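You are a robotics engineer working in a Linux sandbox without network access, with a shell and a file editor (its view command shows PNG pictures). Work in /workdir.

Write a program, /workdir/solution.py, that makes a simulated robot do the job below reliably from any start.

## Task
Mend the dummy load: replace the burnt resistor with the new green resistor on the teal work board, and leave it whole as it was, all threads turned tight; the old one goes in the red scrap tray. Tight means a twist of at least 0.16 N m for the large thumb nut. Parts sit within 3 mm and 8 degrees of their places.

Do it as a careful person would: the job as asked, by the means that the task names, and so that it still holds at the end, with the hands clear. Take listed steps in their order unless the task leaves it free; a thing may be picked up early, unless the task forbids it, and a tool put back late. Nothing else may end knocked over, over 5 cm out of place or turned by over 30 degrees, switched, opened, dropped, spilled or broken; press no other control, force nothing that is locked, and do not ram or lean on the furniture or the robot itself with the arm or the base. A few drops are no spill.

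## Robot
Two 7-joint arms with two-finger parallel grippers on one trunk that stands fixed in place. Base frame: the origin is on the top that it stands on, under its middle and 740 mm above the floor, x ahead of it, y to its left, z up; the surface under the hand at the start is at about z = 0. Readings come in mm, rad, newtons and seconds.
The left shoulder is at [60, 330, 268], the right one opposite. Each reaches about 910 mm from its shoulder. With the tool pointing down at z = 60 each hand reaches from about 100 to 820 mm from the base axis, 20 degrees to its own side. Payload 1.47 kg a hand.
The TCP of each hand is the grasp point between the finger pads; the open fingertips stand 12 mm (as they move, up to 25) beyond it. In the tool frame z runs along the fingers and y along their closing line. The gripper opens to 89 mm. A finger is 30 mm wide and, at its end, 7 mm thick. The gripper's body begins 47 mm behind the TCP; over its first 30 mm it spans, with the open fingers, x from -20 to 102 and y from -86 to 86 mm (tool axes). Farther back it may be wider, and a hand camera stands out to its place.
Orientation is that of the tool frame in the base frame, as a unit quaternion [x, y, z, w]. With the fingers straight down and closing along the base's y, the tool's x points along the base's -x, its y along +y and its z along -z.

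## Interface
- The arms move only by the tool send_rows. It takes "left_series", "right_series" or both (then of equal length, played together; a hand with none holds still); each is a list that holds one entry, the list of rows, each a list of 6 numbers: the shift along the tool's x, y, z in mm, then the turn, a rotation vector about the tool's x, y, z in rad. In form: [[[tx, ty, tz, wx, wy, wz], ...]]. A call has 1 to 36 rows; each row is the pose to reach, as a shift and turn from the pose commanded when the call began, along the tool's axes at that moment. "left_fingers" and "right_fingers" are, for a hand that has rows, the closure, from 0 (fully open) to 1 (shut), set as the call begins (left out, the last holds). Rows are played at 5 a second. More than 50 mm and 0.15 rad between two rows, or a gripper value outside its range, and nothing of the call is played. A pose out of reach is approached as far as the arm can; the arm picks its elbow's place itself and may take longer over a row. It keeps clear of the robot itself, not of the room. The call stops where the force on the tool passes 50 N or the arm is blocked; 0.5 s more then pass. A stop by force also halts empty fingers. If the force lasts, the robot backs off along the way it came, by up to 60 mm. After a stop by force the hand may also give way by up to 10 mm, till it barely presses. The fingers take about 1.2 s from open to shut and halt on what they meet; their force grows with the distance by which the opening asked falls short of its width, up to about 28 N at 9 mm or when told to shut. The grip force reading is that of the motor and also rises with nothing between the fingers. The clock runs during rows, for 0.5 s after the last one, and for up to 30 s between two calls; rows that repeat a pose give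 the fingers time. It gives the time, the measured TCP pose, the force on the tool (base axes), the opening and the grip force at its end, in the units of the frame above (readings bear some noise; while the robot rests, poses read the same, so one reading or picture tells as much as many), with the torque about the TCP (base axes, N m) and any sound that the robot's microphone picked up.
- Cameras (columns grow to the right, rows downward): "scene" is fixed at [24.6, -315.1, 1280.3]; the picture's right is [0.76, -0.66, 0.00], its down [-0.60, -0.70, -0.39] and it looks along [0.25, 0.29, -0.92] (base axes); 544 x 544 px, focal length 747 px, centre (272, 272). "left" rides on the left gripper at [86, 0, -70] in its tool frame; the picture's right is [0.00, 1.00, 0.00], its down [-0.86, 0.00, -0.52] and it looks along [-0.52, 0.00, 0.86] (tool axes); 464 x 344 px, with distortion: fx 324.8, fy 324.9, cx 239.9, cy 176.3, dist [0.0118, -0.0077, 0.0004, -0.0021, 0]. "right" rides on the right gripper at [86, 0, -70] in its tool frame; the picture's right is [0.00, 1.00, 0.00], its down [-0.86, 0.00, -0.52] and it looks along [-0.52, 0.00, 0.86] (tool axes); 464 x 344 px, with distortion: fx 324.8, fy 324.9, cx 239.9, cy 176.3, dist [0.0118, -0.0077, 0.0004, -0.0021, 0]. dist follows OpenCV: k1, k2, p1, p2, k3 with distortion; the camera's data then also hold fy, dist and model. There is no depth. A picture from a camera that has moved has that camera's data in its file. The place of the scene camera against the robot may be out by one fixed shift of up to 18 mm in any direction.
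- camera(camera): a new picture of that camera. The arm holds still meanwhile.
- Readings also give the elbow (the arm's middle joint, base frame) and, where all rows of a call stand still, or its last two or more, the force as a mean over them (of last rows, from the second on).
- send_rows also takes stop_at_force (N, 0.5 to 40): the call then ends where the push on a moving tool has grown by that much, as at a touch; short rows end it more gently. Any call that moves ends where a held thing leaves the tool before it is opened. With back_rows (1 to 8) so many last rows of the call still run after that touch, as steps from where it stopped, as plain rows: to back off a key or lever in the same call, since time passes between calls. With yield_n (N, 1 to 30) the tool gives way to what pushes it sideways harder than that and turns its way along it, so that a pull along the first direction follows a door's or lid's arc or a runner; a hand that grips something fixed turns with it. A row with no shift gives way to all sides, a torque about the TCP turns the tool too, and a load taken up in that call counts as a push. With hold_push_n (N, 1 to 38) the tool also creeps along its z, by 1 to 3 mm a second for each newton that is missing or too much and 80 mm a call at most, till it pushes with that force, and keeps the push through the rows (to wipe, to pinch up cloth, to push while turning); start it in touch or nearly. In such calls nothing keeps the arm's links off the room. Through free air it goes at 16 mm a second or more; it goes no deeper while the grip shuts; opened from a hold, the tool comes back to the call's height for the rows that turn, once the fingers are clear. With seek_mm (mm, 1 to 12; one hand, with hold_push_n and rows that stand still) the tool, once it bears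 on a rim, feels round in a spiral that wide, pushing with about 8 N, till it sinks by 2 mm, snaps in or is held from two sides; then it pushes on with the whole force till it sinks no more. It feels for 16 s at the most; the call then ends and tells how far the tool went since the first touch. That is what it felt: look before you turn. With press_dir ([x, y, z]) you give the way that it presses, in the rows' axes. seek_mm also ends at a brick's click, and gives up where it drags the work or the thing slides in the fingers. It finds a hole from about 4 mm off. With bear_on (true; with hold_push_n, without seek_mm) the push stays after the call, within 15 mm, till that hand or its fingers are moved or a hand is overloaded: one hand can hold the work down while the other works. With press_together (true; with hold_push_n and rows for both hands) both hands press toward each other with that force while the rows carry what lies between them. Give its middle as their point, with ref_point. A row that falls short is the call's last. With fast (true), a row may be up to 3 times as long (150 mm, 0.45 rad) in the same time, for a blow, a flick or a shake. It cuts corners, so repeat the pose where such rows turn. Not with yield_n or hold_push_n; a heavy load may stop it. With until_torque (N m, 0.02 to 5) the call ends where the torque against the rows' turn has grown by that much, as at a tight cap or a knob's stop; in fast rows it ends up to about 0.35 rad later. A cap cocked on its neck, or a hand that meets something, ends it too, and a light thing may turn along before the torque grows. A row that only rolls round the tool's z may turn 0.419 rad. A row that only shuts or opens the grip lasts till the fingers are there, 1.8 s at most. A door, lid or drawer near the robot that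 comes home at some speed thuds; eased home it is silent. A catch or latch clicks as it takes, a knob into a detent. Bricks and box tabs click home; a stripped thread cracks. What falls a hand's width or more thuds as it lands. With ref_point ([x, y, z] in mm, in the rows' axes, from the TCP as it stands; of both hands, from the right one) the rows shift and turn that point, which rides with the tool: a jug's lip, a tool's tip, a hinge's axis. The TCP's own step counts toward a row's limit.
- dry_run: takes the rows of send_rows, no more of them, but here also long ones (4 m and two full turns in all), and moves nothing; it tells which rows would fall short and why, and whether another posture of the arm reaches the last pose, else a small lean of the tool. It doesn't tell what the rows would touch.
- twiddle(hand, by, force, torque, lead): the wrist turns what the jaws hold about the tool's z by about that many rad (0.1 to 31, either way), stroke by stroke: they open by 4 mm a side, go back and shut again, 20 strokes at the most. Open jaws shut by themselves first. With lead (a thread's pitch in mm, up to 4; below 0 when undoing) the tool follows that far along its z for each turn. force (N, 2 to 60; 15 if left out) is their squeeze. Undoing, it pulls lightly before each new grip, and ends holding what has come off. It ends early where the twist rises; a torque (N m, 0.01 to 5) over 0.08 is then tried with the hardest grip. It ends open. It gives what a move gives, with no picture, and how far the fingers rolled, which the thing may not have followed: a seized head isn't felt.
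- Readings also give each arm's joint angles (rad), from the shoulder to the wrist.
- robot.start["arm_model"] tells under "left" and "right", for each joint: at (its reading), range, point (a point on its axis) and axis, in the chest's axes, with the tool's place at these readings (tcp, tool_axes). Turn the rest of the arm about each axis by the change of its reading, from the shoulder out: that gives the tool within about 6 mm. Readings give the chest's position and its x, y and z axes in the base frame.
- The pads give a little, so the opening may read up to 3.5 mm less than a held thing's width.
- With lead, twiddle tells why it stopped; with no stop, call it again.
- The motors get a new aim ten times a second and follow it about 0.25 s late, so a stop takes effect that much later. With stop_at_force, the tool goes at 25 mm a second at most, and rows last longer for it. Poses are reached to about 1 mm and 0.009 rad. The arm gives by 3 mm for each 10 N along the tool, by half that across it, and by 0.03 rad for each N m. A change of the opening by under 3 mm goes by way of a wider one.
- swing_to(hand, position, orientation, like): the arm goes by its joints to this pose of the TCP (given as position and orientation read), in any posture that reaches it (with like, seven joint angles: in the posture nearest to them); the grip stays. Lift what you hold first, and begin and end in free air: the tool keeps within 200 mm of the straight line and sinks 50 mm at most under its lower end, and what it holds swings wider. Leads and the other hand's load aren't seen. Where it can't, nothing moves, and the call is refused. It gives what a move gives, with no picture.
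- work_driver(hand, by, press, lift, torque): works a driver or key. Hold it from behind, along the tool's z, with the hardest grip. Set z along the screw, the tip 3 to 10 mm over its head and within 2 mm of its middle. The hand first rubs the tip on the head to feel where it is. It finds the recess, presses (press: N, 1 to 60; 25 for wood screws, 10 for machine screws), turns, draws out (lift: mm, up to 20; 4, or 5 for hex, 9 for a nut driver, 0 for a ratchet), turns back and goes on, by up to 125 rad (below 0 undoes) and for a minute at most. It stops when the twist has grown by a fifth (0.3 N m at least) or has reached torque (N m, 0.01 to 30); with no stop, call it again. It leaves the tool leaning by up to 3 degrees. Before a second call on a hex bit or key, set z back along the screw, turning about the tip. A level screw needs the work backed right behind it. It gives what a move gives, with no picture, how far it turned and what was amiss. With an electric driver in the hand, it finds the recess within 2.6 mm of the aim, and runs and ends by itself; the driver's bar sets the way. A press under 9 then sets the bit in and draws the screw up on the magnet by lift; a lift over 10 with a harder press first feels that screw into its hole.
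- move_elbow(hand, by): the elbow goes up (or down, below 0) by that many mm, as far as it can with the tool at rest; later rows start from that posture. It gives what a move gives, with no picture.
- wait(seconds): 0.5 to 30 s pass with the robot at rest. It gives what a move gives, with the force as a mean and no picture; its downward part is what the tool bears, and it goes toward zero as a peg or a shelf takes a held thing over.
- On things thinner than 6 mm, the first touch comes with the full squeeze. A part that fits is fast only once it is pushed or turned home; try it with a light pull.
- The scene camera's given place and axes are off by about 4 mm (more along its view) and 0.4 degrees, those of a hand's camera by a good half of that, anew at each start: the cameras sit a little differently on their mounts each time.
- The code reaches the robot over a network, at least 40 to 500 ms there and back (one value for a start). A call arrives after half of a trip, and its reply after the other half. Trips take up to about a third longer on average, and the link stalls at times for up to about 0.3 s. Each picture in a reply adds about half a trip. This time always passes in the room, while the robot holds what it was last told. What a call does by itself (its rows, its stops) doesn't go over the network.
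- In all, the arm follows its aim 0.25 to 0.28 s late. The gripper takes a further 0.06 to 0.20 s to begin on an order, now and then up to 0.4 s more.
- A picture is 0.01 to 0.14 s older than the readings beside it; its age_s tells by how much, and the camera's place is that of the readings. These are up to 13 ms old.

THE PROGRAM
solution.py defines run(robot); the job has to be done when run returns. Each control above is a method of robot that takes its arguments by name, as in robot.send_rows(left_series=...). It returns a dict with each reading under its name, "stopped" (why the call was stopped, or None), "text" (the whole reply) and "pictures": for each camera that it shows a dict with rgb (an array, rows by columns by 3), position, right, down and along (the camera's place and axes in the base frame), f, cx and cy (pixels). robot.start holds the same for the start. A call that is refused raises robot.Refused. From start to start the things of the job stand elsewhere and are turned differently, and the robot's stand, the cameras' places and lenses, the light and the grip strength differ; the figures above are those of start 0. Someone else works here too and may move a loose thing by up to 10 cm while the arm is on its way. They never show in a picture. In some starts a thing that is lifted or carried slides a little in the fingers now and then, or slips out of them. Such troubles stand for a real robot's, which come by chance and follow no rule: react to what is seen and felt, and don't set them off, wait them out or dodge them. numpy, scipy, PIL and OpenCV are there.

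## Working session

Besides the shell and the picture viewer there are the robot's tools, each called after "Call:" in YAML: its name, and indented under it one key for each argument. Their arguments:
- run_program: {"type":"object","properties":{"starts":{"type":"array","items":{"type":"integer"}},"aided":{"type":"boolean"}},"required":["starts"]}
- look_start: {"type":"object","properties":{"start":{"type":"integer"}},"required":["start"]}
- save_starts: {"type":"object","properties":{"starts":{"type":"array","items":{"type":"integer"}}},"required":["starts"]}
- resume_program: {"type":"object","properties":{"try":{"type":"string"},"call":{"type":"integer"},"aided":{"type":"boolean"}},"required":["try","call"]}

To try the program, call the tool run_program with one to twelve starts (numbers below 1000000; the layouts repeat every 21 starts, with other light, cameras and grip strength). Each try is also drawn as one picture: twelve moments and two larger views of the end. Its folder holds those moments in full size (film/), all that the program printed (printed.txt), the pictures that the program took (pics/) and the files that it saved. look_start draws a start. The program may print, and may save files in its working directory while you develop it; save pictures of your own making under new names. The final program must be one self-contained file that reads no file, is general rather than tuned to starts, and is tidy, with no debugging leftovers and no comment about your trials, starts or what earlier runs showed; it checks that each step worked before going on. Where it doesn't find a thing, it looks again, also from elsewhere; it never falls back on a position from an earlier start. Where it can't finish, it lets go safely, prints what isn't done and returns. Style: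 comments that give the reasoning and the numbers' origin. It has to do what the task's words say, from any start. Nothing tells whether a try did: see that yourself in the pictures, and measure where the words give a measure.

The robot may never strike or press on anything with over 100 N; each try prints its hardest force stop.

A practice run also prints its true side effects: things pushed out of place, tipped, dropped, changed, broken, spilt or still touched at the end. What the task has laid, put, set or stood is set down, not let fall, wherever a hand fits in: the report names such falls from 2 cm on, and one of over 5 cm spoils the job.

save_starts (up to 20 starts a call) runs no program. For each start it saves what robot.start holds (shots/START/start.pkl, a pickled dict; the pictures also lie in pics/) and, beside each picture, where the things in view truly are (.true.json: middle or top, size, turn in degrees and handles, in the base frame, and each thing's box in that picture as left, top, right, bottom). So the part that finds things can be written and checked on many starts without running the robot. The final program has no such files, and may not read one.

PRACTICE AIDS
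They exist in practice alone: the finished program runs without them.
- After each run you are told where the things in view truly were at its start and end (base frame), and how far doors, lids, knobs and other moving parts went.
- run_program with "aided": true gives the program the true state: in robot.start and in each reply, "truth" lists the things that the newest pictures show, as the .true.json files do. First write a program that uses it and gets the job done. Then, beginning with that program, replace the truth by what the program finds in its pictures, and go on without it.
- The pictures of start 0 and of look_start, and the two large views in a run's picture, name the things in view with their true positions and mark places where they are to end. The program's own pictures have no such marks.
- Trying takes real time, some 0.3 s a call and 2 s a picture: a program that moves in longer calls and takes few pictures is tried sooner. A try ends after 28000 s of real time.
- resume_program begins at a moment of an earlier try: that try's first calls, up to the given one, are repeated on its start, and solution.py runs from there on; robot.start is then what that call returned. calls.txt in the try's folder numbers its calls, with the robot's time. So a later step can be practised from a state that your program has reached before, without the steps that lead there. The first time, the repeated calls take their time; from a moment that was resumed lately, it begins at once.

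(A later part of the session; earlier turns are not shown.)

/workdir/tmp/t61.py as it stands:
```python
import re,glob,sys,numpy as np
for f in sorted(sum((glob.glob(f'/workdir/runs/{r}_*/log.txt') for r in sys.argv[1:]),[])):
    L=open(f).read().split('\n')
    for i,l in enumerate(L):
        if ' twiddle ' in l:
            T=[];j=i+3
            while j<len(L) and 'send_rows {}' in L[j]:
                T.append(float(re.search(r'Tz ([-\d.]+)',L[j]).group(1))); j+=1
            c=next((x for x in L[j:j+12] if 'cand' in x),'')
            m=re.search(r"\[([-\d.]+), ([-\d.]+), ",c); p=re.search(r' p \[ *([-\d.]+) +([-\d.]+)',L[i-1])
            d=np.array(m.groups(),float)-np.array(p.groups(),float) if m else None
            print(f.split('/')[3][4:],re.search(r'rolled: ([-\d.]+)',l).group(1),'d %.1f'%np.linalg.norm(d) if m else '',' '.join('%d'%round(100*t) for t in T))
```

```bash
cd /workdir && grep -h "follow" runs/032_start*/log.txt | grep -v PIC | cut -c1-170 | head -120; python3 tmp/t61.py 032 | cut -c1-220 | head -60
```

```text
  follow [363.9 179.3 112.4] err [-0.1  0.3  0. ] tilt 0 [363.9 136.3 103. ] [0.001, -1.0, -0.0]
  follow [363.7  93.2 112.6] err [-0.3  0.2  0.2] tilt 0 [363.8 136.2 103. ] [-0.003, -1.0, 0.0]
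  follow [363.7 179.3 112.6] err [-0.3 -0.7  0.2] tilt 0 [363.8 136.3 103. ] [0.004, -1.0, -0.0]
  follow [363.2  93.2 112.4] err [0.2 0.2 0. ] tilt 0 [363.5 136.2 103. ] [-0.005, -1.0, 0.0]
  follow [363.7 179.  112.4] err [-0.3  0.   0. ] tilt 0 [363.5 136.  103. ] [-0.005, -1.0, -0.0]
  follow [362.9  93.4 112.4] err [-0.1  0.4  0. ] tilt 0 [363.3 136.4 103. ] [-0.01, -1.0, 0.0]
  follow [364.1  79.1 112.7] err [0.1 0.1 0.3] tilt 0 [364.   36.2 103. ] [-0.003, -1.0, -0.0]
  follow [364.   -6.7 112.4] err [-0.   0.3  0. ] tilt 0 [364.1  36.3 103. ] [-0.001, -1.0, 0.0]
  follow [364.2  79.3 112.4] err [0.2 0.3 0. ] tilt 0 [364.3  36.3 103. ] [0.003, -1.0, -0.0]
  follow [363.9  -6.8 112.4] err [-0.1  0.2  0. ] tilt 0 [364.1  36.2 103. ] [-0.003, -1.0, 0.0]
  follow [364.   79.2 112.4] err [-0.   0.2  0. ] tilt 0 [364.   36.2 103. ] [-0.001, -1.0, -0.0]
  follow [364.   -6.8 112.4] err [-0.   0.2  0. ] tilt 0 [364.   36.2 103. ] [-0.0, -1.0, 0.0]
  follow [363.9  78.9 112.4] err [-0.1 -0.1  0. ] tilt 0 [363.9  35.9 103. ] [0.002, -1.0, -0.0]
  follow [363.9  -6.8 112.4] err [-0.1  0.2  0. ] tilt 0 [363.9  36.2 103. ] [-0.0, -1.0, 0.0]
  follow [364.2  79.3 112.4] err [0.2 0.3 0. ] tilt 0 [364.3  36.3 103. ] [0.003, -1.0, -0.0]
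  follow [363.9  -6.9 112.4] err [-0.1  0.1  0. ] tilt 0 [364.1  36.1 103. ] [-0.003, -1.0, 0.0]
  follow [364.2  79.  112.4] err [ 0.2 -0.   0. ] tilt 0 [364.  36. 103.] [-0.003, -1.0, -0.0]
  follow [363.9  -6.6 112.4] err [-0.1  0.4  0. ] tilt 0 [364.   36.4 103. ] [-0.003, -1.0, 0.0]
  follow [313.9  79.  112.4] err [-0.1 -0.   0. ] tilt 0 [313.9  36.  103. ] [0.0, -1.0, -0.0]
  follow [313.9  -7.1 112.4] err [-0.1 -0.1  0. ] tilt 0 [313.9  35.9 103. ] [-0.0, -1.0, 0.0]
  follow [314.1  78.7 112.4] err [ 0.1 -0.3  0. ] tilt 0 [313.9  35.7 103. ] [-0.004, -1.0, -0.0]
  follow [313.6  -7.1 112.4] err [-0.4 -0.1  0. ] tilt 0 [313.8  35.9 103. ] [-0.006, -1.0, 0.0]
  follow [314.   78.5 112.4] err [ 0.  -0.5  0. ] tilt 0 [313.8  35.5 103. ] [-0.005, -1.0, -0.0]
  follow [313.7  -7.3 112.4] err [-0.3 -0.3  0. ] tilt 0 [313.8  35.7 103. ] [-0.004, -1.0, 0.0]
  follow [364.  178.9 112.4] err [ 0.  -0.1  0. ] tilt 0 [364.  135.9 103. ] [-0.001, -1.0, -0.0]
  follow [364.2  93.  112.4] err [0.2 0.  0. ] tilt 0 [364.1 136.  103. ] [0.002, -1.0, 0.0]
  follow [363.8 179.  112.5] err [-0.2  0.   0.1] tilt 0 [364. 136. 103.] [0.004, -1.0, -0.0]
  follow [363.8  93.1 112.4] err [-0.2  0.1  0. ] tilt 0 [363.8 136.1 103. ] [0.0, -1.0, 0.0]
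  follow [363.6 179.3 112.5] err [-0.4  0.3  0.1] tilt 0 [363.7 136.3 103. ] [0.003, -1.0, -0.0]
  follow [363.8  93.3 112.5] err [-0.2  0.3  0.1] tilt 0 [363.7 136.3 103. ] [0.002, -1.0, 0.0]
  follow [364.  129.2 112.4] err [-0.   0.2  0. ] tilt 0 [363.9  86.2 103. ] [-0.001, -1.0, -0.0]
  follow [363.9  43.2 112.4] err [-0.1  0.2  0. ] tilt 0 [363.9  86.2 103. ] [-0.001, -1.0, 0.0]
  follow [364.1 129.2 112.4] err [0.1 0.2 0. ] tilt 0 [364.2  86.2 103. ] [0.003, -1.0, -0.0]
  follow [364.   43.3 112.6] err [-0.   0.3  0.2] tilt 0 [364.   86.3 103. ] [-0.002, -1.0, 0.0]
  follow [364.  129.3 112.4] err [0.  0.3 0. ] tilt 0 [364.   86.3 103. ] [-0.001, -1.0, -0.0]
  follow [363.9  43.3 112.4] err [-0.1  0.3  0. ] tilt 0 [363.9  86.3 103. ] [-0.002, -1.0, 0.0]
  follow [363.9  79.  112.4] err [-0.1 -0.   0. ] tilt 0 [363.9  36.  103. ] [0.0, -1.0, -0.0]
  follow [363.9  -6.8 112.4] err [-0.1  0.2  0. ] tilt 0 [363.9  36.2 103. ] [0.001, -1.0, 0.0]
  follow [364.   79.1 112.4] err [-0.   0.1  0. ] tilt 0 [364.   36.1 103. ] [-0.0, -1.0, -0.0]
  follow [363.5  -6.7 112.4] err [-0.5  0.3  0. ] tilt 0 [363.7  36.3 103. ] [-0.006, -1.0, 0.0]
  follow [363.9  79.2 112.4] err [-0.1  0.2  0. ] tilt 0 [363.7  36.2 103. ] [-0.005, -1.0, -0.0]
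  follow [363.6  -6.9 112.4] err [-0.4  0.1  0. ] tilt 0 [363.7  36.1 103. ] [-0.004, -1.0, 0.0]
  follow [363.7 129.1 112.4] err [-0.3  0.1  0. ] tilt 0 [363.8  86.1 103. ] [0.003, -1.0, -0.0]
  follow [363.7  43.2 112.5] err [-0.3  0.2  0.1] tilt 0 [363.7  86.2 103. ] [0.0, -1.0, 0.0]
  follow [363.5 129.3 112.5] err [-0.5  0.3  0.1] tilt 0 [363.3  86.3 103. ] [-0.005, -1.0, -0.0]
  follow [363.1  43.3 112.6] err [0.1 0.3 0.2] tilt 0 [363.3  86.3 103. ] [-0.004, -1.0, 0.0]
  follow [363.  129.4 112.4] err [-0.   0.4  0. ] tilt 0 [363.1  86.4 103. ] [0.002, -1.0, -0.0]
  follow [362.9  43.6 112.5] err [-0.1  0.6  0.1] tilt 0 [362.9  86.6 103. ] [-0.001, -1.0, 0.0]
  follow [364.  178.7 112.4] err [-0.  -0.3  0. ] tilt 0 [364.  135.7 103. ] [0.0, -1.0, -0.0]
  follow [363.8  93.  112.4] err [-0.2  0.   0. ] tilt 0 [363.9 136.  103. ] [-0.002, -1.0, 0.0]
  follow [363.6 178.9 112.4] err [-0.4 -0.1  0. ] tilt 0 [363.8 135.9 103. ] [0.006, -1.0, -0.0]
  follow [362.   93.1 112.4] err [0.  0.1 0. ] tilt 0 [362.8 136.1 103. ] [-0.018, -1.0, 0.0]
  follow [363.3 179.  112.4] err [0.3 0.  0. ] tilt 0 [362.6 136.  103. ] [-0.015, -1.0, -0.0]
  follow [361.9  93.1 112.4] err [-0.1  0.1  0. ] tilt 0 [362.6 136.1 103. ] [-0.016, -1.0, 0.0]
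  follow [363.8  29.  112.4] err [-0.2  0.   0. ] tilt 0 [363.8 -14.  103. ] [0.001, -1.0, -0.0]
  follow [364.1 -56.8 112.4] err [0.1 0.2 0. ] tilt 0 [363.9 -13.8 103. ] [0.003, -1.0, 0.0]
  follow [364.  -56.7 117.9] err [-0.   0.3 -0.5] tilt 0 [363.9 -13.7 103. ] [0.002, -1.0, 0.0]
  follow [364.8  31.2 112.4] err [-0.2  0.2  0. ] tilt 0 [367.2 -11.8 103. ] [0.055, -0.999, -0.0]
  follow [367.9 -54.9 112.4] err [-0.1  0.1  0. ] tilt 0 [366.4 -11.9 103. ] [0.036, -0.999, 0.0]
  follow [364.7  31.  112.4] err [-0.3  0.   0. ] tilt 0 [366.3 -11.9 103. ] [0.038, -0.999, -0.0]
  follow [367.9 -54.9 112.4] err [-0.1  0.1  0. ] tilt 0 [366.3 -11.9 103. ] [0.038, -0.999, 0.0]
  follow [313.8  79.  112.4] err [-0.2  0.   0. ] tilt 0 [313.8  36.  103. ] [0.0, -1.0, -0.0]
  follow [313.7  -6.8 112.4] err [-0.3  0.2  0. ] tilt 0 [313.7  36.2 103. ] [-0.002, -1.0, 0.0]
  follow [313.7  79.1 112.4] err [-0.3  0.1  0. ] tilt 0 [313.7  36.1 103. ] [-0.0, -1.0, -0.0]
  follow [313.4  -6.8 112.4] err [0.4 0.2 0. ] tilt 0 [313.6  36.2 103. ] [-0.004, -1.0, 0.0]
  follow [313.8  79.1 112.4] err [-0.2  0.1  0. ] tilt 0 [313.6  36.1 103. ] [-0.005, -1.0, -0.0]
  follow [313.1  -7.  112.4] err [0.1 0.  0. ] tilt 0 [313.4  36.  103. ] [-0.008, -1.0, 0.0]
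  follow [363.9 179.  112.4] err [-0.1 -0.   0. ] tilt 0 [364. 136. 103.] [0.001, -1.0, -0.0]
  follow [363.8  93.  112.4] err [-0.2  0.   0. ] tilt 0 [363.9 136.  103. ] [-0.001, -1.0, 0.0]
  follow [363.6 179.  112.4] err [-0.4 -0.   0. ] tilt 0 [363.9 136.  103. ] [0.006, -1.0, -0.0]
  follow [363.7  93.  112.4] err [-0.3 -0.   0. ] tilt 0 [363.7 136.  103. ] [0.002, -1.0, 0.0]
  follow [363.6 178.9 112.4] err [-0.4 -0.1  0. ] tilt 0 [363.7 135.9 103. ] [0.002, -1.0, -0.0]
  follow [363.5  93.  112.4] err [-0.5  0.   0. ] tilt 0 [363.6 136.  103. ] [-0.001, -1.0, 0.0]
start44 0.681 d 0.4 -7 14 26 45 44 18 40
start44 0.367 d 1.4 29 21 27 29 17 18 25 22 20 19 11 5 7 3 -1 0 -4 -3 15 35
start48 0.297 d 0.2 20 18 16 16 18 14 8 8 2 -1 -5 -2 20 25 28 5 43 9 50
start48 0.192 d 0.1 23 26 29 13 39 22 35
start51 0.768 d 0.7 36 27 36 10 27 26 19 17 22 19 14 16 13 8 7 5 3 -13 -10 22 34
start51 0.017 d 0.7 -7 22 26 35 31 18 43
start53 0.175 d 0.3 -6 -14 20 39 15 33 31
start53 0.367 d 0.5 25 23 24 25 16 21 14 16 10 4 6 -2 4 -5 12 25 33 18 37 25 50
start54 0.628 d 0.1 18 30 27 42 47
start54 0.785 d 0.4 42 29 15 42
start55 0.785 d 0.5 25 32 11 32 11 32
start55 0.209 d 1.1 4 -1 -4 -9 20 33 10 38 30
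start59 0.175 d 0.1 10 2 0 0 -5 13 29 18 39 20 43
start59 0.873 d 0.7 38 19 30 26 43
start63 0.768 d 0.3 24 31 21 28 13 28
start63 0.192 d 0.8 12 9 7 1 5 -8 -8 18 26 41 32 29
start66 0.017 d 0.5 34 25 42 36
start66 0.367 d 1.5 28 25 20 23 16 18 10 16 10 6 6 8 2 -2 -2 5 22 32 25 38
start70 0.192 d 0.3 12 4 3 1 -4 -3 18 27 44 17 49 38
start70 0.017 d 1.4 16 27 28 19 30 20 30
start74 0.96 d 1.2 -5 -5 17 30 26 37 18 44
start74 0.698 d 0.6 26 24 26 21 16 14 15 10 8 11 2 1 -5 -9 14 28 13 31 33
start79 0.035 d 0.2 38 24 31 17 46
start79 0.384 d 1.1 22 13 20 20 16 14 14 14 15 9 10 1 1 -6 -4 23 35 28 4 39
```

```bash
cd /workdir && cat tmp/t61.py; cat tmp/t62.py; ls runs/032_start44
```

```text
import re,glob,sys,numpy as np
for f in sorted(sum((glob.glob(f'/workdir/runs/{r}_*/log.txt') for r in sys.argv[1:]),[])):
    L=open(f).read().split('\n')
    for i,l in enumerate(L):
        if ' twiddle ' in l:
            T=[];j=i+3
            while j<len(L) and 'send_rows {}' in L[j]:
                T.append(float(re.search(r'Tz ([-\d.]+)',L[j]).group(1))); j+=1
            c=next((x for x in L[j:j+12] if 'cand' in x),'')
            m=re.search(r"\[([-\d.]+), ([-\d.]+), ",c); p=re.search(r' p \[ *([-\d.]+) +([-\d.]+)',L[i-1])
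            d=np.array(m.groups(),float)-np.array(p.groups(),float) if m else None
            print(f.split('/')[3][4:],re.search(r'rolled: ([-\d.]+)',l).group(1),'d %.1f'%np.linalg.norm(d) if m else '',' '.join('%d'%round(100*t) for t in T))
import re,glob,sys,numpy as np
for f in sorted(sum((glob.glob(f'/workdir/runs/{r}_*/log.txt') for r in sys.argv[1:]),[])):
    L=open(f).read().split('\n')
    for i,l in enumerate(L):
        m=re.match(r'  grasp (\w+) nut \[ *([-\d.]+) +([-\d.]+) +([-\d.]+) *\].*(err .*)',l)
        if m and float(m.group(4))>105:
            j=i+2; n=0; pulls=[]
            while not L[j].startswith(('==','  !!')):
                n+="'left_fingers': 1.0" in L[j]
                if "'stop_at_force': 3}" in L[j]:
                    s=re.search(r'stopped in row (\d+)',L[j]); pulls.append(s.group(1) if s else 'free')
                j+=1
            if len(pulls)>2 or float(m.group(4))>114 or n>9 or '-v' in sys.argv: print(f.split('/')[3],m.group(1),m.group(4),m.group(5),'strokes',n,pulls,L[j][:50])
calls.txt
film
film.png
log.txt
pics
pics.pkl
printed.txt
solution.py
state.pkl
```

```bash
cd /workdir && grep -n "follow \[\|==\|!!\|twiddle" runs/032_start70/log.txt | cut -c1-200
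```

```text
39:  follow [363.8  29.  112.4] err [-0.2  0.   0. ] tilt 0 [363.8 -14.  103. ] [0.001, -1.0, -0.0]
49:== t62 reach_for first nut
88:== t148 pick_up first nut
103:== t175 lay_down first nut
113:  follow [364.1 -56.8 112.4] err [0.1 0.2 0. ] tilt 0 [363.9 -13.8 103. ] [0.003, -1.0, 0.0]
123:== t200 reach_for second nut
164:  !! pick_up Setback('it slipped out of the fingers')
176:  follow [364.  -56.7 117.9] err [-0.   0.3 -0.5] tilt 0 [363.9 -13.7 103. ] [0.002, -1.0, 0.0]
186:== t316 reach_for second nut
193:== t328 pick_up second nut
207:== t350 lay_down second nut
225:== t371 reach_for cover
228:== t375 pick_up cover
244:== t400 lay_down cover
258:== t420 reach_for burnt resistor
261:== t423 pick_up burnt resistor
286:== t452 put_in_tray burnt resistor
304:== t474 reach_for new resistor
307:== t478 pick_up new resistor
322:== t498 insert new resistor
342:== t521 reach_for cover
345:== t526 pick_up cover
360:== t549 insert cover
380:== t573 reach_for first nut
383:== t577 pick_up first nut
402:== t598 insert first nut
442:#387 t697.3 twiddle {'hand': 'left', 'by': 6, 'torque': 0.27, 'lead': 1.0} p [365.3  30.6 129.8] yaw -58 q3 0.4 q7 -0.2 F [0.  0.3 0.5] Tz 0.01 w 38.3 ['fingers rolled: 0.192', 'strokes: 2', 'stop
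467:  follow [364.8  31.2 112.4] err [-0.2  0.2  0. ] tilt 0 [367.2 -11.8 103. ] [0.055, -0.999, -0.0]
468:== t725 screw_on first nut
483:== t749 reach_for second nut
486:== t753 pick_up second nut
504:== t772 insert second nut
544:#477 t869.2 twiddle {'hand': 'left', 'by': 6, 'torque': 0.27, 'lead': 1.0} p [368.9 -54.6 130.5] yaw -56 q3 -0.4 q7 -0.2 F [-0.2  0.4  0.5] Tz -0.02 w 38.7 ['fingers rolled: 0.017', 'strokes: 2', 
564:  follow [367.9 -54.9 112.4] err [-0.1  0.1  0. ] tilt 0 [366.4 -11.9 103. ] [0.036, -0.999, 0.0]
565:== t894 screw_on second nut
577:  follow [364.7  31.  112.4] err [-0.3  0.   0. ] tilt 0 [366.3 -11.9 103. ] [0.038, -0.999, -0.0]
585:  follow [367.9 -54.9 112.4] err [-0.1  0.1  0. ] tilt 0 [366.3 -11.9 103. ] [0.038, -0.999, 0.0]
```

```bash
cd /workdir && sed -n 394,468p runs/032_start70/log.txt | cut -c1-250
```

```text
#341 t590.2 send_rows {'stop_at_force': 6} p [366.8  30.8 150.3] yaw -60 q3 0.3 q7 -0.3 F [-0.2 -0.2 -0.9] Tz -0.01 w 26.0 
#342 t591.9 send_rows {'stop_at_force': 6.5} p [365.9  30.2 145.6] yaw -60 q3 0.3 q7 -0.3 F [-1.   0.   0.7] Tz 0.01 w 26.0 ["stopped in row 5 (left hand): the force on the tool changed by as much as was asked; the commanded pose now lies on the row'
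#343 t593.0 send_rows {} p [366.6  30.8 150.9] yaw -60 q3 0.3 q7 -0.3 F [-0.6  0.4 -0.3] Tz 0.0 w 26.0 
#344 t594.1 send_rows {'stop_at_force': 6} p [366.2  29.7 153.4] yaw -60 q3 0.3 q7 -0.3 F [-0.5 -0.2 -0.8] Tz 0.02 w 26.0 
PIC 51 screw_on>insert>measure_grip
  grip [-0.2  0.  18.1] err [ 0.1 -0.1  0.9] tilt 1
#346 t595.6 send_rows {'stop_at_force': 6} p [365.9  31.2 151.3] yaw -60 q3 0.3 q7 -0.3 F [ 0.2  0.6 -0.5] Tz -0.04 w 26.0 
#347 t598.0 send_rows {'stop_at_force': 6.5} p [365.1  30.7 136.9] yaw -60 q3 0.3 q7 -0.3 F [-0.4  0.4  0.4] Tz -0.02 w 26.0 ["stopped in row 9 (left hand): the force on the tool changed by as much as was asked; the commanded pose now lies on the row
== t598 insert first nut
#348 t599.4 send_rows {'left_fingers': 0.55} p [365.1  30.7 136.8] yaw -60 q3 0.3 q7 -0.3 F [ 0.7  0.3 -0.6] Tz -0.02 w 39.9 
#349 t600.5 send_rows {} p [365.1  30.7 136.8] yaw -60 q3 0.3 q7 -0.3 F [ 0.6 -0.4 -0.2] Tz 0.0 w 39.9 
#350 t602.5 send_rows {} p [365.1  30.7 136.7] yaw 90 q3 0.3 q7 2.3 F [ 0.3 -0.2 -0.2] Tz 0.0 w 39.9 
#351 t604.1 send_rows {'left_fingers': 1.0} p [364.9  30.9 136.6] yaw 90 q3 0.3 q7 2.3 F [-0.7 -0.3  1. ] Tz 0.0 w 25.5 
#352 t607.1 send_rows {'until_torque': 0.1} p [365.3  31.  136.1] yaw -179 q3 0.3 q7 -2.4 F [-0.2  2.8  1.1] Tz 0.0 w 25.5 
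#353 t608.7 send_rows {'left_fingers': 0.6} p [365.3  30.9 136.1] yaw -179 q3 0.3 q7 -2.4 F [ 0.  -0.3  0.4] Tz -0.01 w 35.2 
#354 t611.8 send_rows {} p [365.5  30.6 135.8] yaw 90 q3 0.3 q7 2.4 F [-0.2 -1.  -0.2] Tz 0.01 w 35.2 
#355 t613.3 send_rows {'left_fingers': 1.0} p [365.1  30.6 135.7] yaw 90 q3 0.3 q7 2.3 F [-2.6  0.5  0.6] Tz 0.01 w 25.3 
#356 t616.4 send_rows {'until_torque': 0.1} p [365.5  31.1 134.9] yaw -179 q3 0.3 q7 -2.4 F [ 0.4 -0.1 -0.2] Tz 0.03 w 25.3 
#357 t618.2 send_rows {'left_fingers': 0.6} p [365.5  31.1 134.8] yaw -179 q3 0.3 q7 -2.3 F [-0.4 -0.7  0.3] Tz 0.0 w 35.5 
#358 t621.3 send_rows {} p [364.6  31.4 135.1] yaw 90 q3 0.4 q7 2.4 F [-0.2  0.3  0. ] Tz -0.01 w 35.5 
#359 t622.9 send_rows {'left_fingers': 1.0} p [365.   31.  135.2] yaw 90 q3 0.4 q7 2.3 F [1.6 0.1 0.4] Tz 0.04 w 25.5 
#360 t626.0 send_rows {'until_torque': 0.1} p [365.   31.  134.2] yaw -179 q3 0.3 q7 -2.4 F [-0.3 -0.2 -0.6] Tz 0.01 w 25.5 
#361 t627.0 send_rows {'left_fingers': 0.6} p [365.   31.  134.2] yaw -179 q3 0.3 q7 -2.4 F [-0.3 -0.2 -0.5] Tz 0.01 w 35.4 
#362 t630.1 send_rows {} p [365.3  30.1 133.9] yaw 90 q3 0.4 q7 2.4 F [ 0.6 -1.   0. ] Tz -0.01 w 35.4 
#363 t631.7 send_rows {'left_fingers': 1.0} p [365.1  30.2 133.8] yaw 90 q3 0.4 q7 2.4 F [-2.3 -0.2  0.5] Tz 0.02 w 25.7 
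#364 t634.9 send_rows {'until_torque': 0.1} p [365.6  31.1 133. ] yaw -179 q3 0.3 q7 -2.4 F [ 2.8 -0.2  0.5] Tz 0.02 w 25.7 
#365 t636.1 send_rows {'left_fingers': 0.6} p [364.8  30.5 133.5] yaw -179 q3 0.4 q7 -2.3 F [ 0.4  0.3 -0.2] Tz 0.01 w 35.7 
#366 t639.3 send_rows {} p [365.4  31.  133.4] yaw 91 q3 0.4 q7 2.4 F [ 0.2 -0.6 -0.8] Tz -0.02 w 35.7 
#367 t640.6 send_rows {'left_fingers': 1.0} p [364.9  30.9 133.4] yaw 90 q3 0.4 q7 2.4 F [-2.7  0.   0.3] Tz 0.02 w 25.4 
#368 t643.7 send_rows {'until_torque': 0.1} p [365.   31.3 132.7] yaw -179 q3 0.4 q7 -2.3 F [ 1.   1.5 -0.3] Tz -0.02 w 25.4 
#369 t645.0 send_rows {'left_fingers': 0.6} p [365.7  30.5 133.6] yaw -179 q3 0.4 q7 -2.3 F [-0.1  0.3 -0.1] Tz 0.0 w 35.8 
#370 t648.1 send_rows {} p [365.2  31.3 133.2] yaw 90 q3 0.4 q7 2.3 F [ 0.9 -0.5  0.3] Tz 0.03 w 35.8 
#371 t649.6 send_rows {'left_fingers': 1.0} p [365.   31.2 133.3] yaw 90 q3 0.4 q7 2.3 F [-1.2 -0.2 -0.1] Tz 0.04 w 25.6 
#372 t652.7 send_rows {'until_torque': 0.1} p [364.9  30.9 132.6] yaw -179 q3 0.4 q7 -2.3 F [0.  0.8 0.1] Tz 0.01 w 25.6 
#373 t654.3 send_rows {'left_fingers': 0.6} p [364.9  31.  132.6] yaw -179 q3 0.4 q7 -2.3 F [0.2 0.1 0.7] Tz 0.0 w 35.7 
#374 t657.4 send_rows {} p [364.5  31.3 132.1] yaw 90 q3 0.4 q7 2.4 F [-0.5  0.4  0.3] Tz -0.01 w 35.7 
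#375 t658.7 send_rows {'left_fingers': 1.0} p [364.9  31.4 132.2] yaw 90 q3 0.4 q7 2.4 F [ 2.1 -0.1 -0.6] Tz -0.01 w 25.6 
#376 t662.6 send_rows {'until_torque': 0.1} p [364.5  31.1 131.3] yaw -179 q3 0.4 q7 -2.4 F [ 1.2 -1.2 -1.1] Tz 0.01 w 25.6 
#377 t664.6 send_rows {'left_fingers': 0.6} p [364.4  31.2 132.1] yaw -179 q3 0.4 q7 -2.4 F [-0.1 -0.3  0.3] Tz 0.02 w 35.5 
#378 t667.9 send_rows {} p [364.6  30.7 131.7] yaw 90 q3 0.4 q7 2.3 F [0.  0.1 0.9] Tz 0.03 w 35.5 
#379 t669.4 send_rows {'left_fingers': 1.0} p [365.   30.6 131.7] yaw 90 q3 0.4 q7 2.3 F [ 1.  -0.5  0.2] Tz 0.02 w 25.7 
#380 t672.6 send_rows {'until_torque': 0.1} p [365.5  31.  130.7] yaw -179 q3 0.4 q7 -2.3 F [1.6 2.8 0.8] Tz 0.05 w 25.7 
#381 t673.9 send_rows {'left_fingers': 0.6} p [364.3  29.9 130.7] yaw -179 q3 0.4 q7 -2.3 F [-0.5 -0.2  0.7] Tz 0.03 w 35.6 
#382 t677.0 send_rows {} p [364.8  31.1 129.9] yaw 91 q3 0.4 q7 2.4 F [-0.5  0.5 -0.6] Tz 0.0 w 35.6 
#383 t678.5 send_rows {'left_fingers': 1.0} p [365.   31.4 129.9] yaw 90 q3 0.4 q7 2.3 F [0.3 0.8 0. ] Tz -0.01 w 25.7 
#384 t679.5 send_rows {'until_torque': 0.1} p [365.1  31.4 129.8] yaw 79 q3 0.4 q7 2.2 F [ 0.7 -0.8  0.8] Tz 0.06 w 24.4 ['stopped in row 2 (left hand): the torque grew by the amount asked; the commanded pose is now the measured one']
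#385 t680.7 send_rows {'left_fingers': 0.6} p [365.   31.5 129.8] yaw 79 q3 0.4 q7 2.2 F [0.3 0.3 0. ] Tz -0.02 w 36.5 
#386 t684.8 send_rows {} p [365.1  30.7 130.1] yaw -45 q3 0.4 q7 -0.0 F [-0.5 -0.7 -0.4] Tz 0.0 w 36.5 
#387 t697.3 twiddle {'hand': 'left', 'by': 6, 'torque': 0.27, 'lead': 1.0} p [365.3  30.6 129.8] yaw -58 q3 0.4 q7 -0.2 F [0.  0.3 0.5] Tz 0.01 w 38.3 ['fingers rolled: 0.192', 'strokes: 2', 'stopped: the twist at the wrist rose to the torque asked f
#388 t700.8 send_rows {} p [365.6  31.  131.8] yaw 46 q3 0.4 q7 1.6 F [ 0.2 -0.3  0.7] Tz -0.01 w 38.3 
#389 t702.3 send_rows {'left_fingers': 1.0} p [365.1  31.4 131.2] yaw 46 q3 0.4 q7 1.6 F [-2.7  1.8  0.9] Tz -0.03 w 25.6 
#390 t703.2 send_rows {} p [365.   31.2 131.1] yaw 44 q3 0.4 q7 1.5 F [-0.1  0.3  0.5] Tz 0.12 w 25.6 
#391 t704.2 send_rows {} p [365.2  31.4 131.1] yaw 42 q3 0.4 q7 1.5 F [-2.2  0.3  0.3] Tz 0.04 w 24.9 
#392 t705.1 send_rows {} p [365.3  31.5 131.2] yaw 40 q3 0.4 q7 1.5 F [-1.   0.2  0.1] Tz 0.03 w 24.9 
#393 t706.0 send_rows {} p [365.3  31.4 131.2] yaw 38 q3 0.4 q7 1.4 F [0.1 0.4 0.3] Tz 0.01 w 24.8 
#394 t706.9 send_rows {} p [365.3  31.4 131.1] yaw 36 q3 0.4 q7 1.4 F [0.4 0.3 0.9] Tz -0.04 w 24.8 
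#395 t707.8 send_rows {} p [365.3  31.4 131.1] yaw 34 q3 0.4 q7 1.4 F [-1.1  1.4  2.8] Tz -0.03 w 24.3 
#396 t708.7 send_rows {} p [365.3  31.4 131.1] yaw 32 q3 0.4 q7 1.3 F [-0.5  0.7  2.1] Tz 0.18 w 24.2 
#397 t709.6 send_rows {} p [365.5  31.5 131. ] yaw 30 q3 0.4 q7 1.3 F [ 0.8 -0.6  0.1] Tz 0.27 w 24.2 
#398 t710.5 send_rows {} p [365.4  31.5 131.1] yaw 28 q3 0.4 q7 1.3 F [ 2.2 -0.6  0.7] Tz 0.44 w 24.4 
#399 t711.4 send_rows {} p [365.4  31.5 131.1] yaw 28 q3 0.4 q7 1.3 F [ 2.4 -0.8  0.4] Tz 0.17 w 24.4 
#400 t712.3 send_rows {} p [365.4  31.5 131.1] yaw 26 q3 0.4 q7 1.2 F [1.3 0.  0.1] Tz 0.49 w 24.4 
#401 t713.2 send_rows {} p [365.4  31.5 131.1] yaw 26 q3 0.4 q7 1.2 F [ 0.9 -1.7 -0.3] Tz 0.38 w 24.4 
#402 t714.3 send_rows {'left_fingers': 0.6} p [365.3  31.5 130.9] yaw 26 q3 0.4 q7 1.2 F [-0.3  0.1  0.6] Tz -0.01 w 36.5 
#404 t716.0 send_rows {} p [365.1  30.  216.8] yaw 26 q3 0.4 q7 1.2 F [0.  0.  0.4] Tz -0.05 w 36.5 
#405 t716.9 swing_to {'hand': 'left'} p [365.1  31.  215.4] yaw 26 q3 0.4 q7 1.2 F [ 0.   0.2 -1. ] Tz -0.03 w 36.5 
#406 t719.6 send_rows {} p [365.1  31.2 214.9] yaw -45 q3 0.3 q7 -0.0 F [-0.1 -0.3 -0.4] Tz -0.03 w 36.5 
PIC 52 screw_on>confirm_home>find>confirm
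  cand first nut [('1.21/1.00', [365.1, 31.0, 112.4], [0.0, 0.0, 1.0]), ('1.21/1.00', [365.1, 31.0, 112.4], [0.0, 0.0, 1.0]), ('1.80/0.43', [363.3, 32.5, 107.6], [0.0, 0.0, -1.0])] err [0.1 0.  0. ] tilt 0
#408 t724.7 send_rows {} p [365.8  31.  215.6] yaw -179 q3 0.2 q7 -2.4 F [-0.4 -0.5 -0.3] Tz -0.02 w 36.5 
PIC 53 screw_on>confirm_home>find>confirm>follow_stud
  cand first nut [('1.21/1.00', [365.1, 31.0, 112.4], [0.0, 0.0, 1.0]), ('1.20/1.00', [365.2, 30.9, 112.8], [0.0, 0.0, 1.0]), ('1.80/0.43', [363.3, 32.5, 107.6], [0.0, 0.0, -1.0])] err [0.1 0.  0. ] tilt 0
  cand first nut [('1.18/0.99', [364.5, 31.1, 112.4], [0.0, 0.0, 1.0]), ('1.18/0.97', [364.3, 31.1, 112.8], [0.0, 0.0, 1.0]), ('1.72/0.38', [366.4, 31.1, 107.6], [0.0, -0.0, -1.0])] err [-0.5  0.1  0. ] tilt 0
  follow [364.8  31.2 112.4] err [-0.2  0.2  0. ] tilt 0 [367.2 -11.8 103. ] [0.055, -0.999, -0.0]
== t725 screw_on first nut
```

```bash
cd /workdir && grep -n "cand dummy load\|cand cover\|==\|!!" runs/032_start70/log.txt | cut -c1-130; sed -n 125,194p runs/032_start70/log.txt | cut -c1-200
```

```text
9:  cand dummy load [('1.01/0.89', [365.5, -10.8, 103.0], [0.0, 1.0, 0.0])] err [ 1.5 11.2 39. ] tilt 0
10:  cand dummy load [('1.00/0.89', [365.0, -14.7, 103.0], [-0.0, 1.0, 0.0])] err [ 1.   7.3 39. ] tilt 0
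11:  cand dummy load [('1.00/0.89', [364.4, -17.2, 103.0], [-0.0, 1.0, 0.0])] err [ 0.4  4.8 39. ] tilt 0
49:== t62 reach_for first nut
88:== t148 pick_up first nut
103:== t175 lay_down first nut
123:== t200 reach_for second nut
164:  !! pick_up Setback('it slipped out of the fingers')
186:== t316 reach_for second nut
193:== t328 pick_up second nut
207:== t350 lay_down second nut
210:  cand dummy load [('1.28/1.00', [366.6, -11.8, 103.0], [0.04, -1.0, 0.0]), ('1.28/1.00', [366.6, -11.8, 103.0], [-0.05, 1.0, 
215:  cand cover [('1.24/0.94', [366.6, -12.3, 103.0], [0.05, -1.0, 0.0]), ('1.24/0.94', [366.6, -12.3, 103.0], [-0.05, 1.0, 0.0])
220:  cand cover [('1.27/0.90', [366.5, -12.0, 103.0], [-0.05, 1.0, 0.0]), ('1.27/0.89', [366.6, -12.0, 103.0], [0.05, -1.0, 0.0])
223:  cand cover [('1.27/0.84', [366.3, -11.9, 103.0], [0.05, -1.0, 0.0]), ('1.20/0.57', [367.8, -44.0, 103.0], [-0.05, 1.0, 0.0])
225:== t371 reach_for cover
228:== t375 pick_up cover
243:  cand cover [('1.28/1.00', [395.6, 197.2, 79.0], [1.0, 0.04, 0.0]), ('1.28/1.00', [395.6, 197.2, 79.0], [1.0, 0.04, 0.0])] er
244:== t400 lay_down cover
247:  cand dummy load [('0.98/0.88', [367.2, -12.1, 33.0], [0.05, -1.0, 0.0]), ('0.98/0.88', [367.2, -12.1, 33.0], [-0.05, 1.0, 0.
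252:  cand dummy load [('0.98/0.90', [366.7, -11.6, 33.0], [-0.05, 1.0, 0.0]), ('0.98/0.89', [366.7, -11.6, 33.0], [0.05, -1.0, 0.
258:== t420 reach_for burnt resistor
261:== t423 pick_up burnt resistor
286:== t452 put_in_tray burnt resistor
289:  cand dummy load [('0.93/0.80', [367.5, -11.6, 33.0], [0.05, -1.0, 0.0]), ('0.93/0.79', [367.5, -11.6, 33.0], [-0.05, 1.0, 0.
304:== t474 reach_for new resistor
307:== t478 pick_up new resistor
322:== t498 insert new resistor
327:  cand dummy load [('0.96/0.89', [367.5, -11.8, 33.0], [-0.05, 1.0, 0.0]), ('0.96/0.89', [367.5, -11.8, 33.0], [0.05, -1.0, 0.
332:  cand cover [('1.28/0.99', [395.8, 196.9, 79.0], [1.0, 0.04, 0.0]), ('1.28/0.99', [395.8, 196.9, 79.0], [1.0, 0.04, 0.0])] er
337:  cand cover [('1.27/1.00', [395.6, 196.8, 79.0], [1.0, 0.04, 0.0]), ('1.25/0.62', [402.9, 197.1, 79.0], [1.0, 0.04, 0.0])] er
340:  cand cover [('1.28/1.00', [395.3, 196.7, 79.0], [1.0, 0.04, 0.0]), ('1.22/0.57', [430.6, 198.2, 79.0], [1.0, 0.04, 0.0])] er
342:== t521 reach_for cover
345:== t526 pick_up cover
360:== t549 insert cover
365:  cand cover [('1.26/0.93', [368.2, -12.3, 103.0], [0.04, -1.0, 0.0]), ('1.26/0.93', [368.2, -12.3, 103.0], [-0.04, 1.0, 0.0])
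380:== t573 reach_for first nut
383:== t577 pick_up first nut
402:== t598 insert first nut
468:== t725 screw_on first nut
483:== t749 reach_for second nut
486:== t753 pick_up second nut
504:== t772 insert second nut
565:== t894 screw_on second nut
569:  cand dummy load [('1.03/1.00', [367.7, -12.0, 103.0], [-0.04, 1.0, 0.0]), ('1.02/1.00', [367.8, -12.0, 103.0], [0.04, -1.0, 
#106 t204.1 send_rows {'left_fingers': 1.0} p [364.1 -56.9 130.2] yaw 173 q3 0.4 q7 -2.3 F [-0.4 -0.7 -0.4] Tz -0.02 w 25.8 
#107 t207.2 send_rows {} p [364.  -56.9 131.2] yaw 83 q3 0.0 q7 2.4 F [ 0.5  0.2 -0.1] Tz 0.01 w 25.8 
#108 t208.5 send_rows {'left_fingers': 0.6} p [364.  -56.9 131.1] yaw 83 q3 0.0 q7 2.3 F [0.8 0.1 0.3] Tz 0.03 w 35.7 
#109 t211.6 send_rows {} p [364.3 -57.1 130.5] yaw 173 q3 0.4 q7 -2.3 F [-0.3  0.  -0.6] Tz -0.03 w 35.7 
#110 t213.1 send_rows {'left_fingers': 1.0} p [364.4 -57.  130.6] yaw 174 q3 0.4 q7 -2.3 F [-0.9  1.9  0.5] Tz 0.01 w 25.7 
#111 t216.3 send_rows {} p [364.1 -57.1 131.2] yaw 83 q3 0.0 q7 2.4 F [-4.2  0.8  0.1] Tz 0.03 w 25.7 
#112 t217.3 send_rows {'left_fingers': 0.6} p [364.4 -57.1 131.3] yaw 83 q3 0.0 q7 2.4 F [ 0.9  0.2 -0.6] Tz 0.02 w 36.1 
#113 t220.4 send_rows {} p [363.7 -57.3 132.2] yaw 173 q3 0.5 q7 -2.3 F [-0.6  0.1  0. ] Tz -0.03 w 36.1 
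#114 t221.9 send_rows {'left_fingers': 1.0} p [363.8 -56.8 132.2] yaw 174 q3 0.5 q7 -2.3 F [1.6 1.9 0.2] Tz 0.0 w 25.6 
#115 t225.2 send_rows {} p [364.1 -56.6 132.7] yaw 83 q3 0.0 q7 2.4 F [-0.8 -1.6 -0.2] Tz -0.04 w 25.6 
#116 t226.5 send_rows {'left_fingers': 0.6} p [364.1 -56.6 132.6] yaw 83 q3 0.0 q7 2.4 F [-0.5 -0.5  0.3] Tz 0.01 w 36.0 
#117 t229.6 send_rows {} p [364.2 -56.5 132.1] yaw 173 q3 0.5 q7 -2.3 F [0.4 0.3 0.1] Tz 0.0 w 36.0 
#118 t230.9 send_rows {'left_fingers': 1.0} p [364.4 -56.9 132.3] yaw 173 q3 0.5 q7 -2.3 F [ 0.  -0.9 -1. ] Tz 0.01 w 26.1 
#119 t234.0 send_rows {} p [364.  -56.9 132.8] yaw 83 q3 0.0 q7 2.4 F [-0.5 -3.4 -3.8] Tz -0.03 w 25.4 
#120 t235.7 send_rows {'left_fingers': 0.6} p [364.1 -57.  132.9] yaw 83 q3 0.0 q7 2.4 F [ 0.1  0.4 -0.1] Tz -0.03 w 35.7 
#121 t238.8 send_rows {} p [363.9 -57.  133.9] yaw 173 q3 0.5 q7 -2.3 F [0.  1.8 0.2] Tz -0.01 w 35.7 
#122 t240.1 send_rows {'left_fingers': 1.0} p [364.2 -56.8 133.9] yaw 173 q3 0.5 q7 -2.3 F [0.1 0.  0.1] Tz 0.02 w 26.0 
#123 t243.2 send_rows {} p [364.1 -57.  134.7] yaw 83 q3 0.1 q7 2.4 F [0.1 0.5 0.2] Tz -0.01 w 26.0 
#124 t244.3 send_rows {'left_fingers': 0.6} p [364.1 -56.9 134.6] yaw 83 q3 0.1 q7 2.4 F [0.8 0.1 0.3] Tz 0.01 w 35.9 
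#125 t247.4 send_rows {} p [364.3 -56.7 133.3] yaw 173 q3 0.5 q7 -2.3 F [ 0.3 -0.1 -0.4] Tz -0.01 w 35.9 
#126 t248.9 send_rows {'left_fingers': 1.0} p [364.4 -56.8 133.5] yaw 173 q3 0.5 q7 -2.3 F [ 0.3 -0.2  0.1] Tz -0.01 w 25.8 
#127 t252.0 send_rows {} p [363.9 -57.2 134.3] yaw 83 q3 0.1 q7 2.4 F [-1.7 -1.6 -0.1] Tz -0.02 w 25.8 
#128 t253.3 send_rows {'left_fingers': 0.6} p [364.8 -56.1 134.8] yaw 83 q3 0.1 q7 2.4 F [0.  0.3 0. ] Tz 0.05 w 35.5 
#129 t257.1 send_rows {} p [364.7 -56.9 134.1] yaw 174 q3 0.5 q7 -2.2 F [-0.3  0.4  0.2] Tz 0.02 w 35.5 
#130 t259.2 send_rows {'left_fingers': 1.0} p [364.7 -56.8 134.1] yaw 174 q3 0.5 q7 -2.2 F [-0.2  0.5  0.4] Tz 0.03 w 25.8 
#131 t262.4 send_rows {} p [364.  -57.1 134.7] yaw 83 q3 0.1 q7 2.4 F [-0.1 -2.2 -0.5] Tz -0.01 w 25.8 
#132 t263.8 send_rows {'left_fingers': 0.6} p [363.8 -56.4 134.7] yaw 83 q3 0.1 q7 2.4 F [ 1.  -0.2  0.1] Tz 0.01 w 35.3 
#133 t266.9 send_rows {} p [364.1 -57.4 135. ] yaw 173 q3 0.5 q7 -2.3 F [ 0.1 -0.4  0.3] Tz -0.01 w 35.3 
#134 t268.4 send_rows {'left_fingers': 1.0} p [364.3 -57.  135. ] yaw 173 q3 0.5 q7 -2.3 F [-0.4  1.4  0.3] Tz -0.03 w 26.2 
#135 t271.5 send_rows {} p [363.9 -57.1 135.7] yaw 83 q3 0.1 q7 2.4 F [ 1.7 -0.6  0.7] Tz -0.02 w 26.2 
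#136 t272.8 send_rows {'left_fingers': 0.6} p [364.  -57.1 135.7] yaw 83 q3 0.1 q7 2.4 F [-0.9  0.7 -0.2] Tz 0.01 w 35.7 
#137 t276.0 send_rows {} p [364.3 -57.1 135.2] yaw 174 q3 0.5 q7 -2.3 F [ 1.2 -0.7 -1.4] Tz 0.02 w 35.7 
#138 t277.2 send_rows {'left_fingers': 1.0} p [364.4 -56.9 135.2] yaw 173 q3 0.5 q7 -2.3 F [ 0.2 -0.4  0.6] Tz 0.04 w 26.1 
#139 t280.3 send_rows {} p [363.9 -57.  137.3] yaw 83 q3 0.1 q7 2.4 F [ 0.4 -2.9 -0.8] Tz 0.02 w 26.1 
#140 t281.5 send_rows {} p [364.2 -57.1 138.9] yaw 83 q3 0.1 q7 2.4 F [ 0.9 -0.5 -0.1] Tz 0.0 w 26.1 
#141 t282.6 send_rows {} p [363.7 -56.8 140.8] yaw 83 q3 0.1 q7 2.4 F [-0.5 -0.5 -0.5] Tz -0.01 w 26.1 
#142 t285.0 send_rows {'stop_at_force': 15} p [363.7 -56.7 165.6] yaw 83 q3 0.1 q7 2.4 F [1.  0.1 0.7] Tz 0.0 w 0.0 ['stopped in row 3 (left hand): the held thing left the tool; the commanded pose is 
#143 t286.7 wait {'seconds': 1.0} p [363.7 -56.7 165.5] yaw 83 q3 0.1 q7 2.4 F [ 0.4 -0.3 -0.2] Tz 0.02 w 0.0 
#144 t288.1 send_rows {'left_fingers': 0.71} p [363.7 -56.7 165.6] yaw 83 q3 0.1 q7 2.4 F [ 0.   0.4 -0.8] Tz 0.02 w 26.0 
  !! pick_up Setback('it slipped out of the fingers')
#145 t289.7 send_rows {} p [363.6 -56.6 214.4] yaw 83 q3 0.1 q7 2.4 F [ 0.4 -0.4 -0.1] Tz 0.0 w 26.0 
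#146 t290.6 swing_to {'hand': 'left'} p [363.5 -56.7 215.2] yaw 83 q3 0.1 q7 2.4 F [-1.3 -0.3 -0.1] Tz -0.02 w 26.0 
#147 t294.6 send_rows {} p [360.3 129.5 327.6] yaw -34 q3 -0.2 q7 0.1 F [0.1 0.4 0.1] Tz -0.01 w 26.0 
#148 t295.7 swing_to {'hand': 'left'} p [359.6 129.9 327.7] yaw -34 q3 0.0 q7 -0.0 F [-0.8  0.   0.2] Tz -0.02 w 26.0 
#150 t298.0 send_rows {} p [363.8 -58.8 215.3] yaw -52 q3 0.2 q7 0.0 F [-0.7 -1.  -0.3] Tz 0.0 w 26.0 
PIC 17 find>confirm
  cand second nut [('1.32/0.90', [362.2, -54.5, 112.4], [0.0, 0.0, 1.0]), ('1.32/0.89', [362.2, -54.5, 112.4], [0.0, 0.0, 1.0]), ('0.99/0.99', [364.1, -56.9, 118.4], [0.0, 0.0, 1.0])] err [-1.8  2.5 -
#152 t303.0 send_rows {} p [364.1 -56.  215.1] yaw 174 q3 0.3 q7 -2.3 F [-0.1 -0.4  0.1] Tz 0.01 w 26.0 
PIC 18 find>confirm>follow_stud
  cand second nut [('1.32/0.89', [362.2, -54.5, 112.4], [0.0, 0.0, 1.0]), ('0.99/0.99', [364.0, -56.8, 118.1], [0.0, 0.0, 1.0]), ('0.91/0.71', [360.5, -52.6, 115.3], [0.49, -0.54, 0.68])] err [-1.8  2
  cand second nut [('1.01/0.96', [363.9, -56.6, 118.1], [0.0, 0.0, 1.0]), ('1.25/0.70', [366.3, -56.8, 112.4], [0.0, 0.0, 1.0]), ('1.03/0.76', [368.8, -57.3, 115.3], [-0.72, 0.11, 0.68])] err [-0.1  0
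  follow [364.  -56.7 117.9] err [-0.   0.3 -0.5] tilt 0 [363.9 -13.7 103. ] [0.002, -1.0, 0.0]
#155 t305.9 send_rows {'left_fingers': 0.47} p [363.9 -56.  215. ] yaw 174 q3 0.3 q7 -2.3 F [-1.2  0.  -0.3] Tz 0.0 w 47.1 
#156 t310.2 send_rows {} p [364.1 -57.5 214.5] yaw -52 q3 0.2 q7 0.0 F [-0.1 -0.1  0.1] Tz -0.01 w 47.1 
#157 t313.3 send_rows {'stop_at_force': 6} p [364.2 -58.2 160.2] yaw -52 q3 0.2 q7 0.0 F [-0.1 -0.3 -1.1] Tz 0.02 w 47.1 
PIC 19 pick_up>reach_for>stays
  cand second nut [('1.07/0.97', [364.2, -57.1, 118.4], [0.0, 0.0, 1.0]), ('1.22/0.51', [362.9, -55.4, 115.3], [0.69, -0.23, 0.68]), ('1.21/0.49', [362.8, -55.5, 115.3], [0.01, -0.73, 0.68])] err [ 0.
#159 t315.9 send_rows {'stop_at_force': 6} p [364.  -56.9 136.8] yaw -52 q3 0.2 q7 0.0 F [-0.2  0.5  0.3] Tz -0.02 w 47.1 
PIC 20 pick_up>reach_for>stays
  cand second nut [('1.09/0.93', [363.9, -56.7, 118.4], [0.0, 0.0, 1.0]), ('1.18/0.54', [361.7, -55.4, 115.3], [0.55, -0.49, 0.68]), ('1.18/0.54', [363.4, -54.1, 115.3], [0.32, -0.66, 0.68])] err [-0.
  grasp second nut [364.  -56.7 118.4] [0.0, 0.0, 1.0] off [ 0.  0. 18.] yaw -52 pitch 0 w 25 False err [-0.   0.3 -0. ] tilt 0
== t316 reach_for second nut
#161 t318.6 send_rows {} p [363.9 -57.1 135.8] yaw 173 q3 0.4 q7 -2.3 F [-0.3 -0.2  0.7] Tz 0.01 w 47.1 
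#162 t320.7 send_rows {'left_fingers': 1.0} p [363.9 -57.  135.7] yaw 173 q3 0.4 q7 -2.3 F [-0.2  1.4 -0.1] Tz 0.01 w 25.9 
#163 t323.8 send_rows {} p [367.3 -56.9 136.9] yaw 83 q3 0.0 q7 2.4 F [ 4.8 -0.7 -0.3] Tz -0.01 w 25.6 
#164 t324.9 send_rows {} p [367.3 -56.9 139.3] yaw 83 q3 0.0 q7 2.4 F [ 4.7 -2.7 -2.5] Tz 0.02 w 25.6 
#165 t326.0 send_rows {} p [367.7 -56.7 141.4] yaw 83 q3 0.0 q7 2.4 F [ 4.8 -2.3 -2. ] Tz -0.03 w 25.6 
#166 t327.9 send_rows {'stop_at_force': 15} p [363.5 -55.9 164.6] yaw 83 q3 0.0 q7 2.4 F [-1.3  0.1 -0.5] Tz 0.0 w 25.6 
== t328 pick_up second nut
  spot second nut [263.4 113.7  18.4] [0.0, 0.0, 1.0] yaw 90 pitch -0
```

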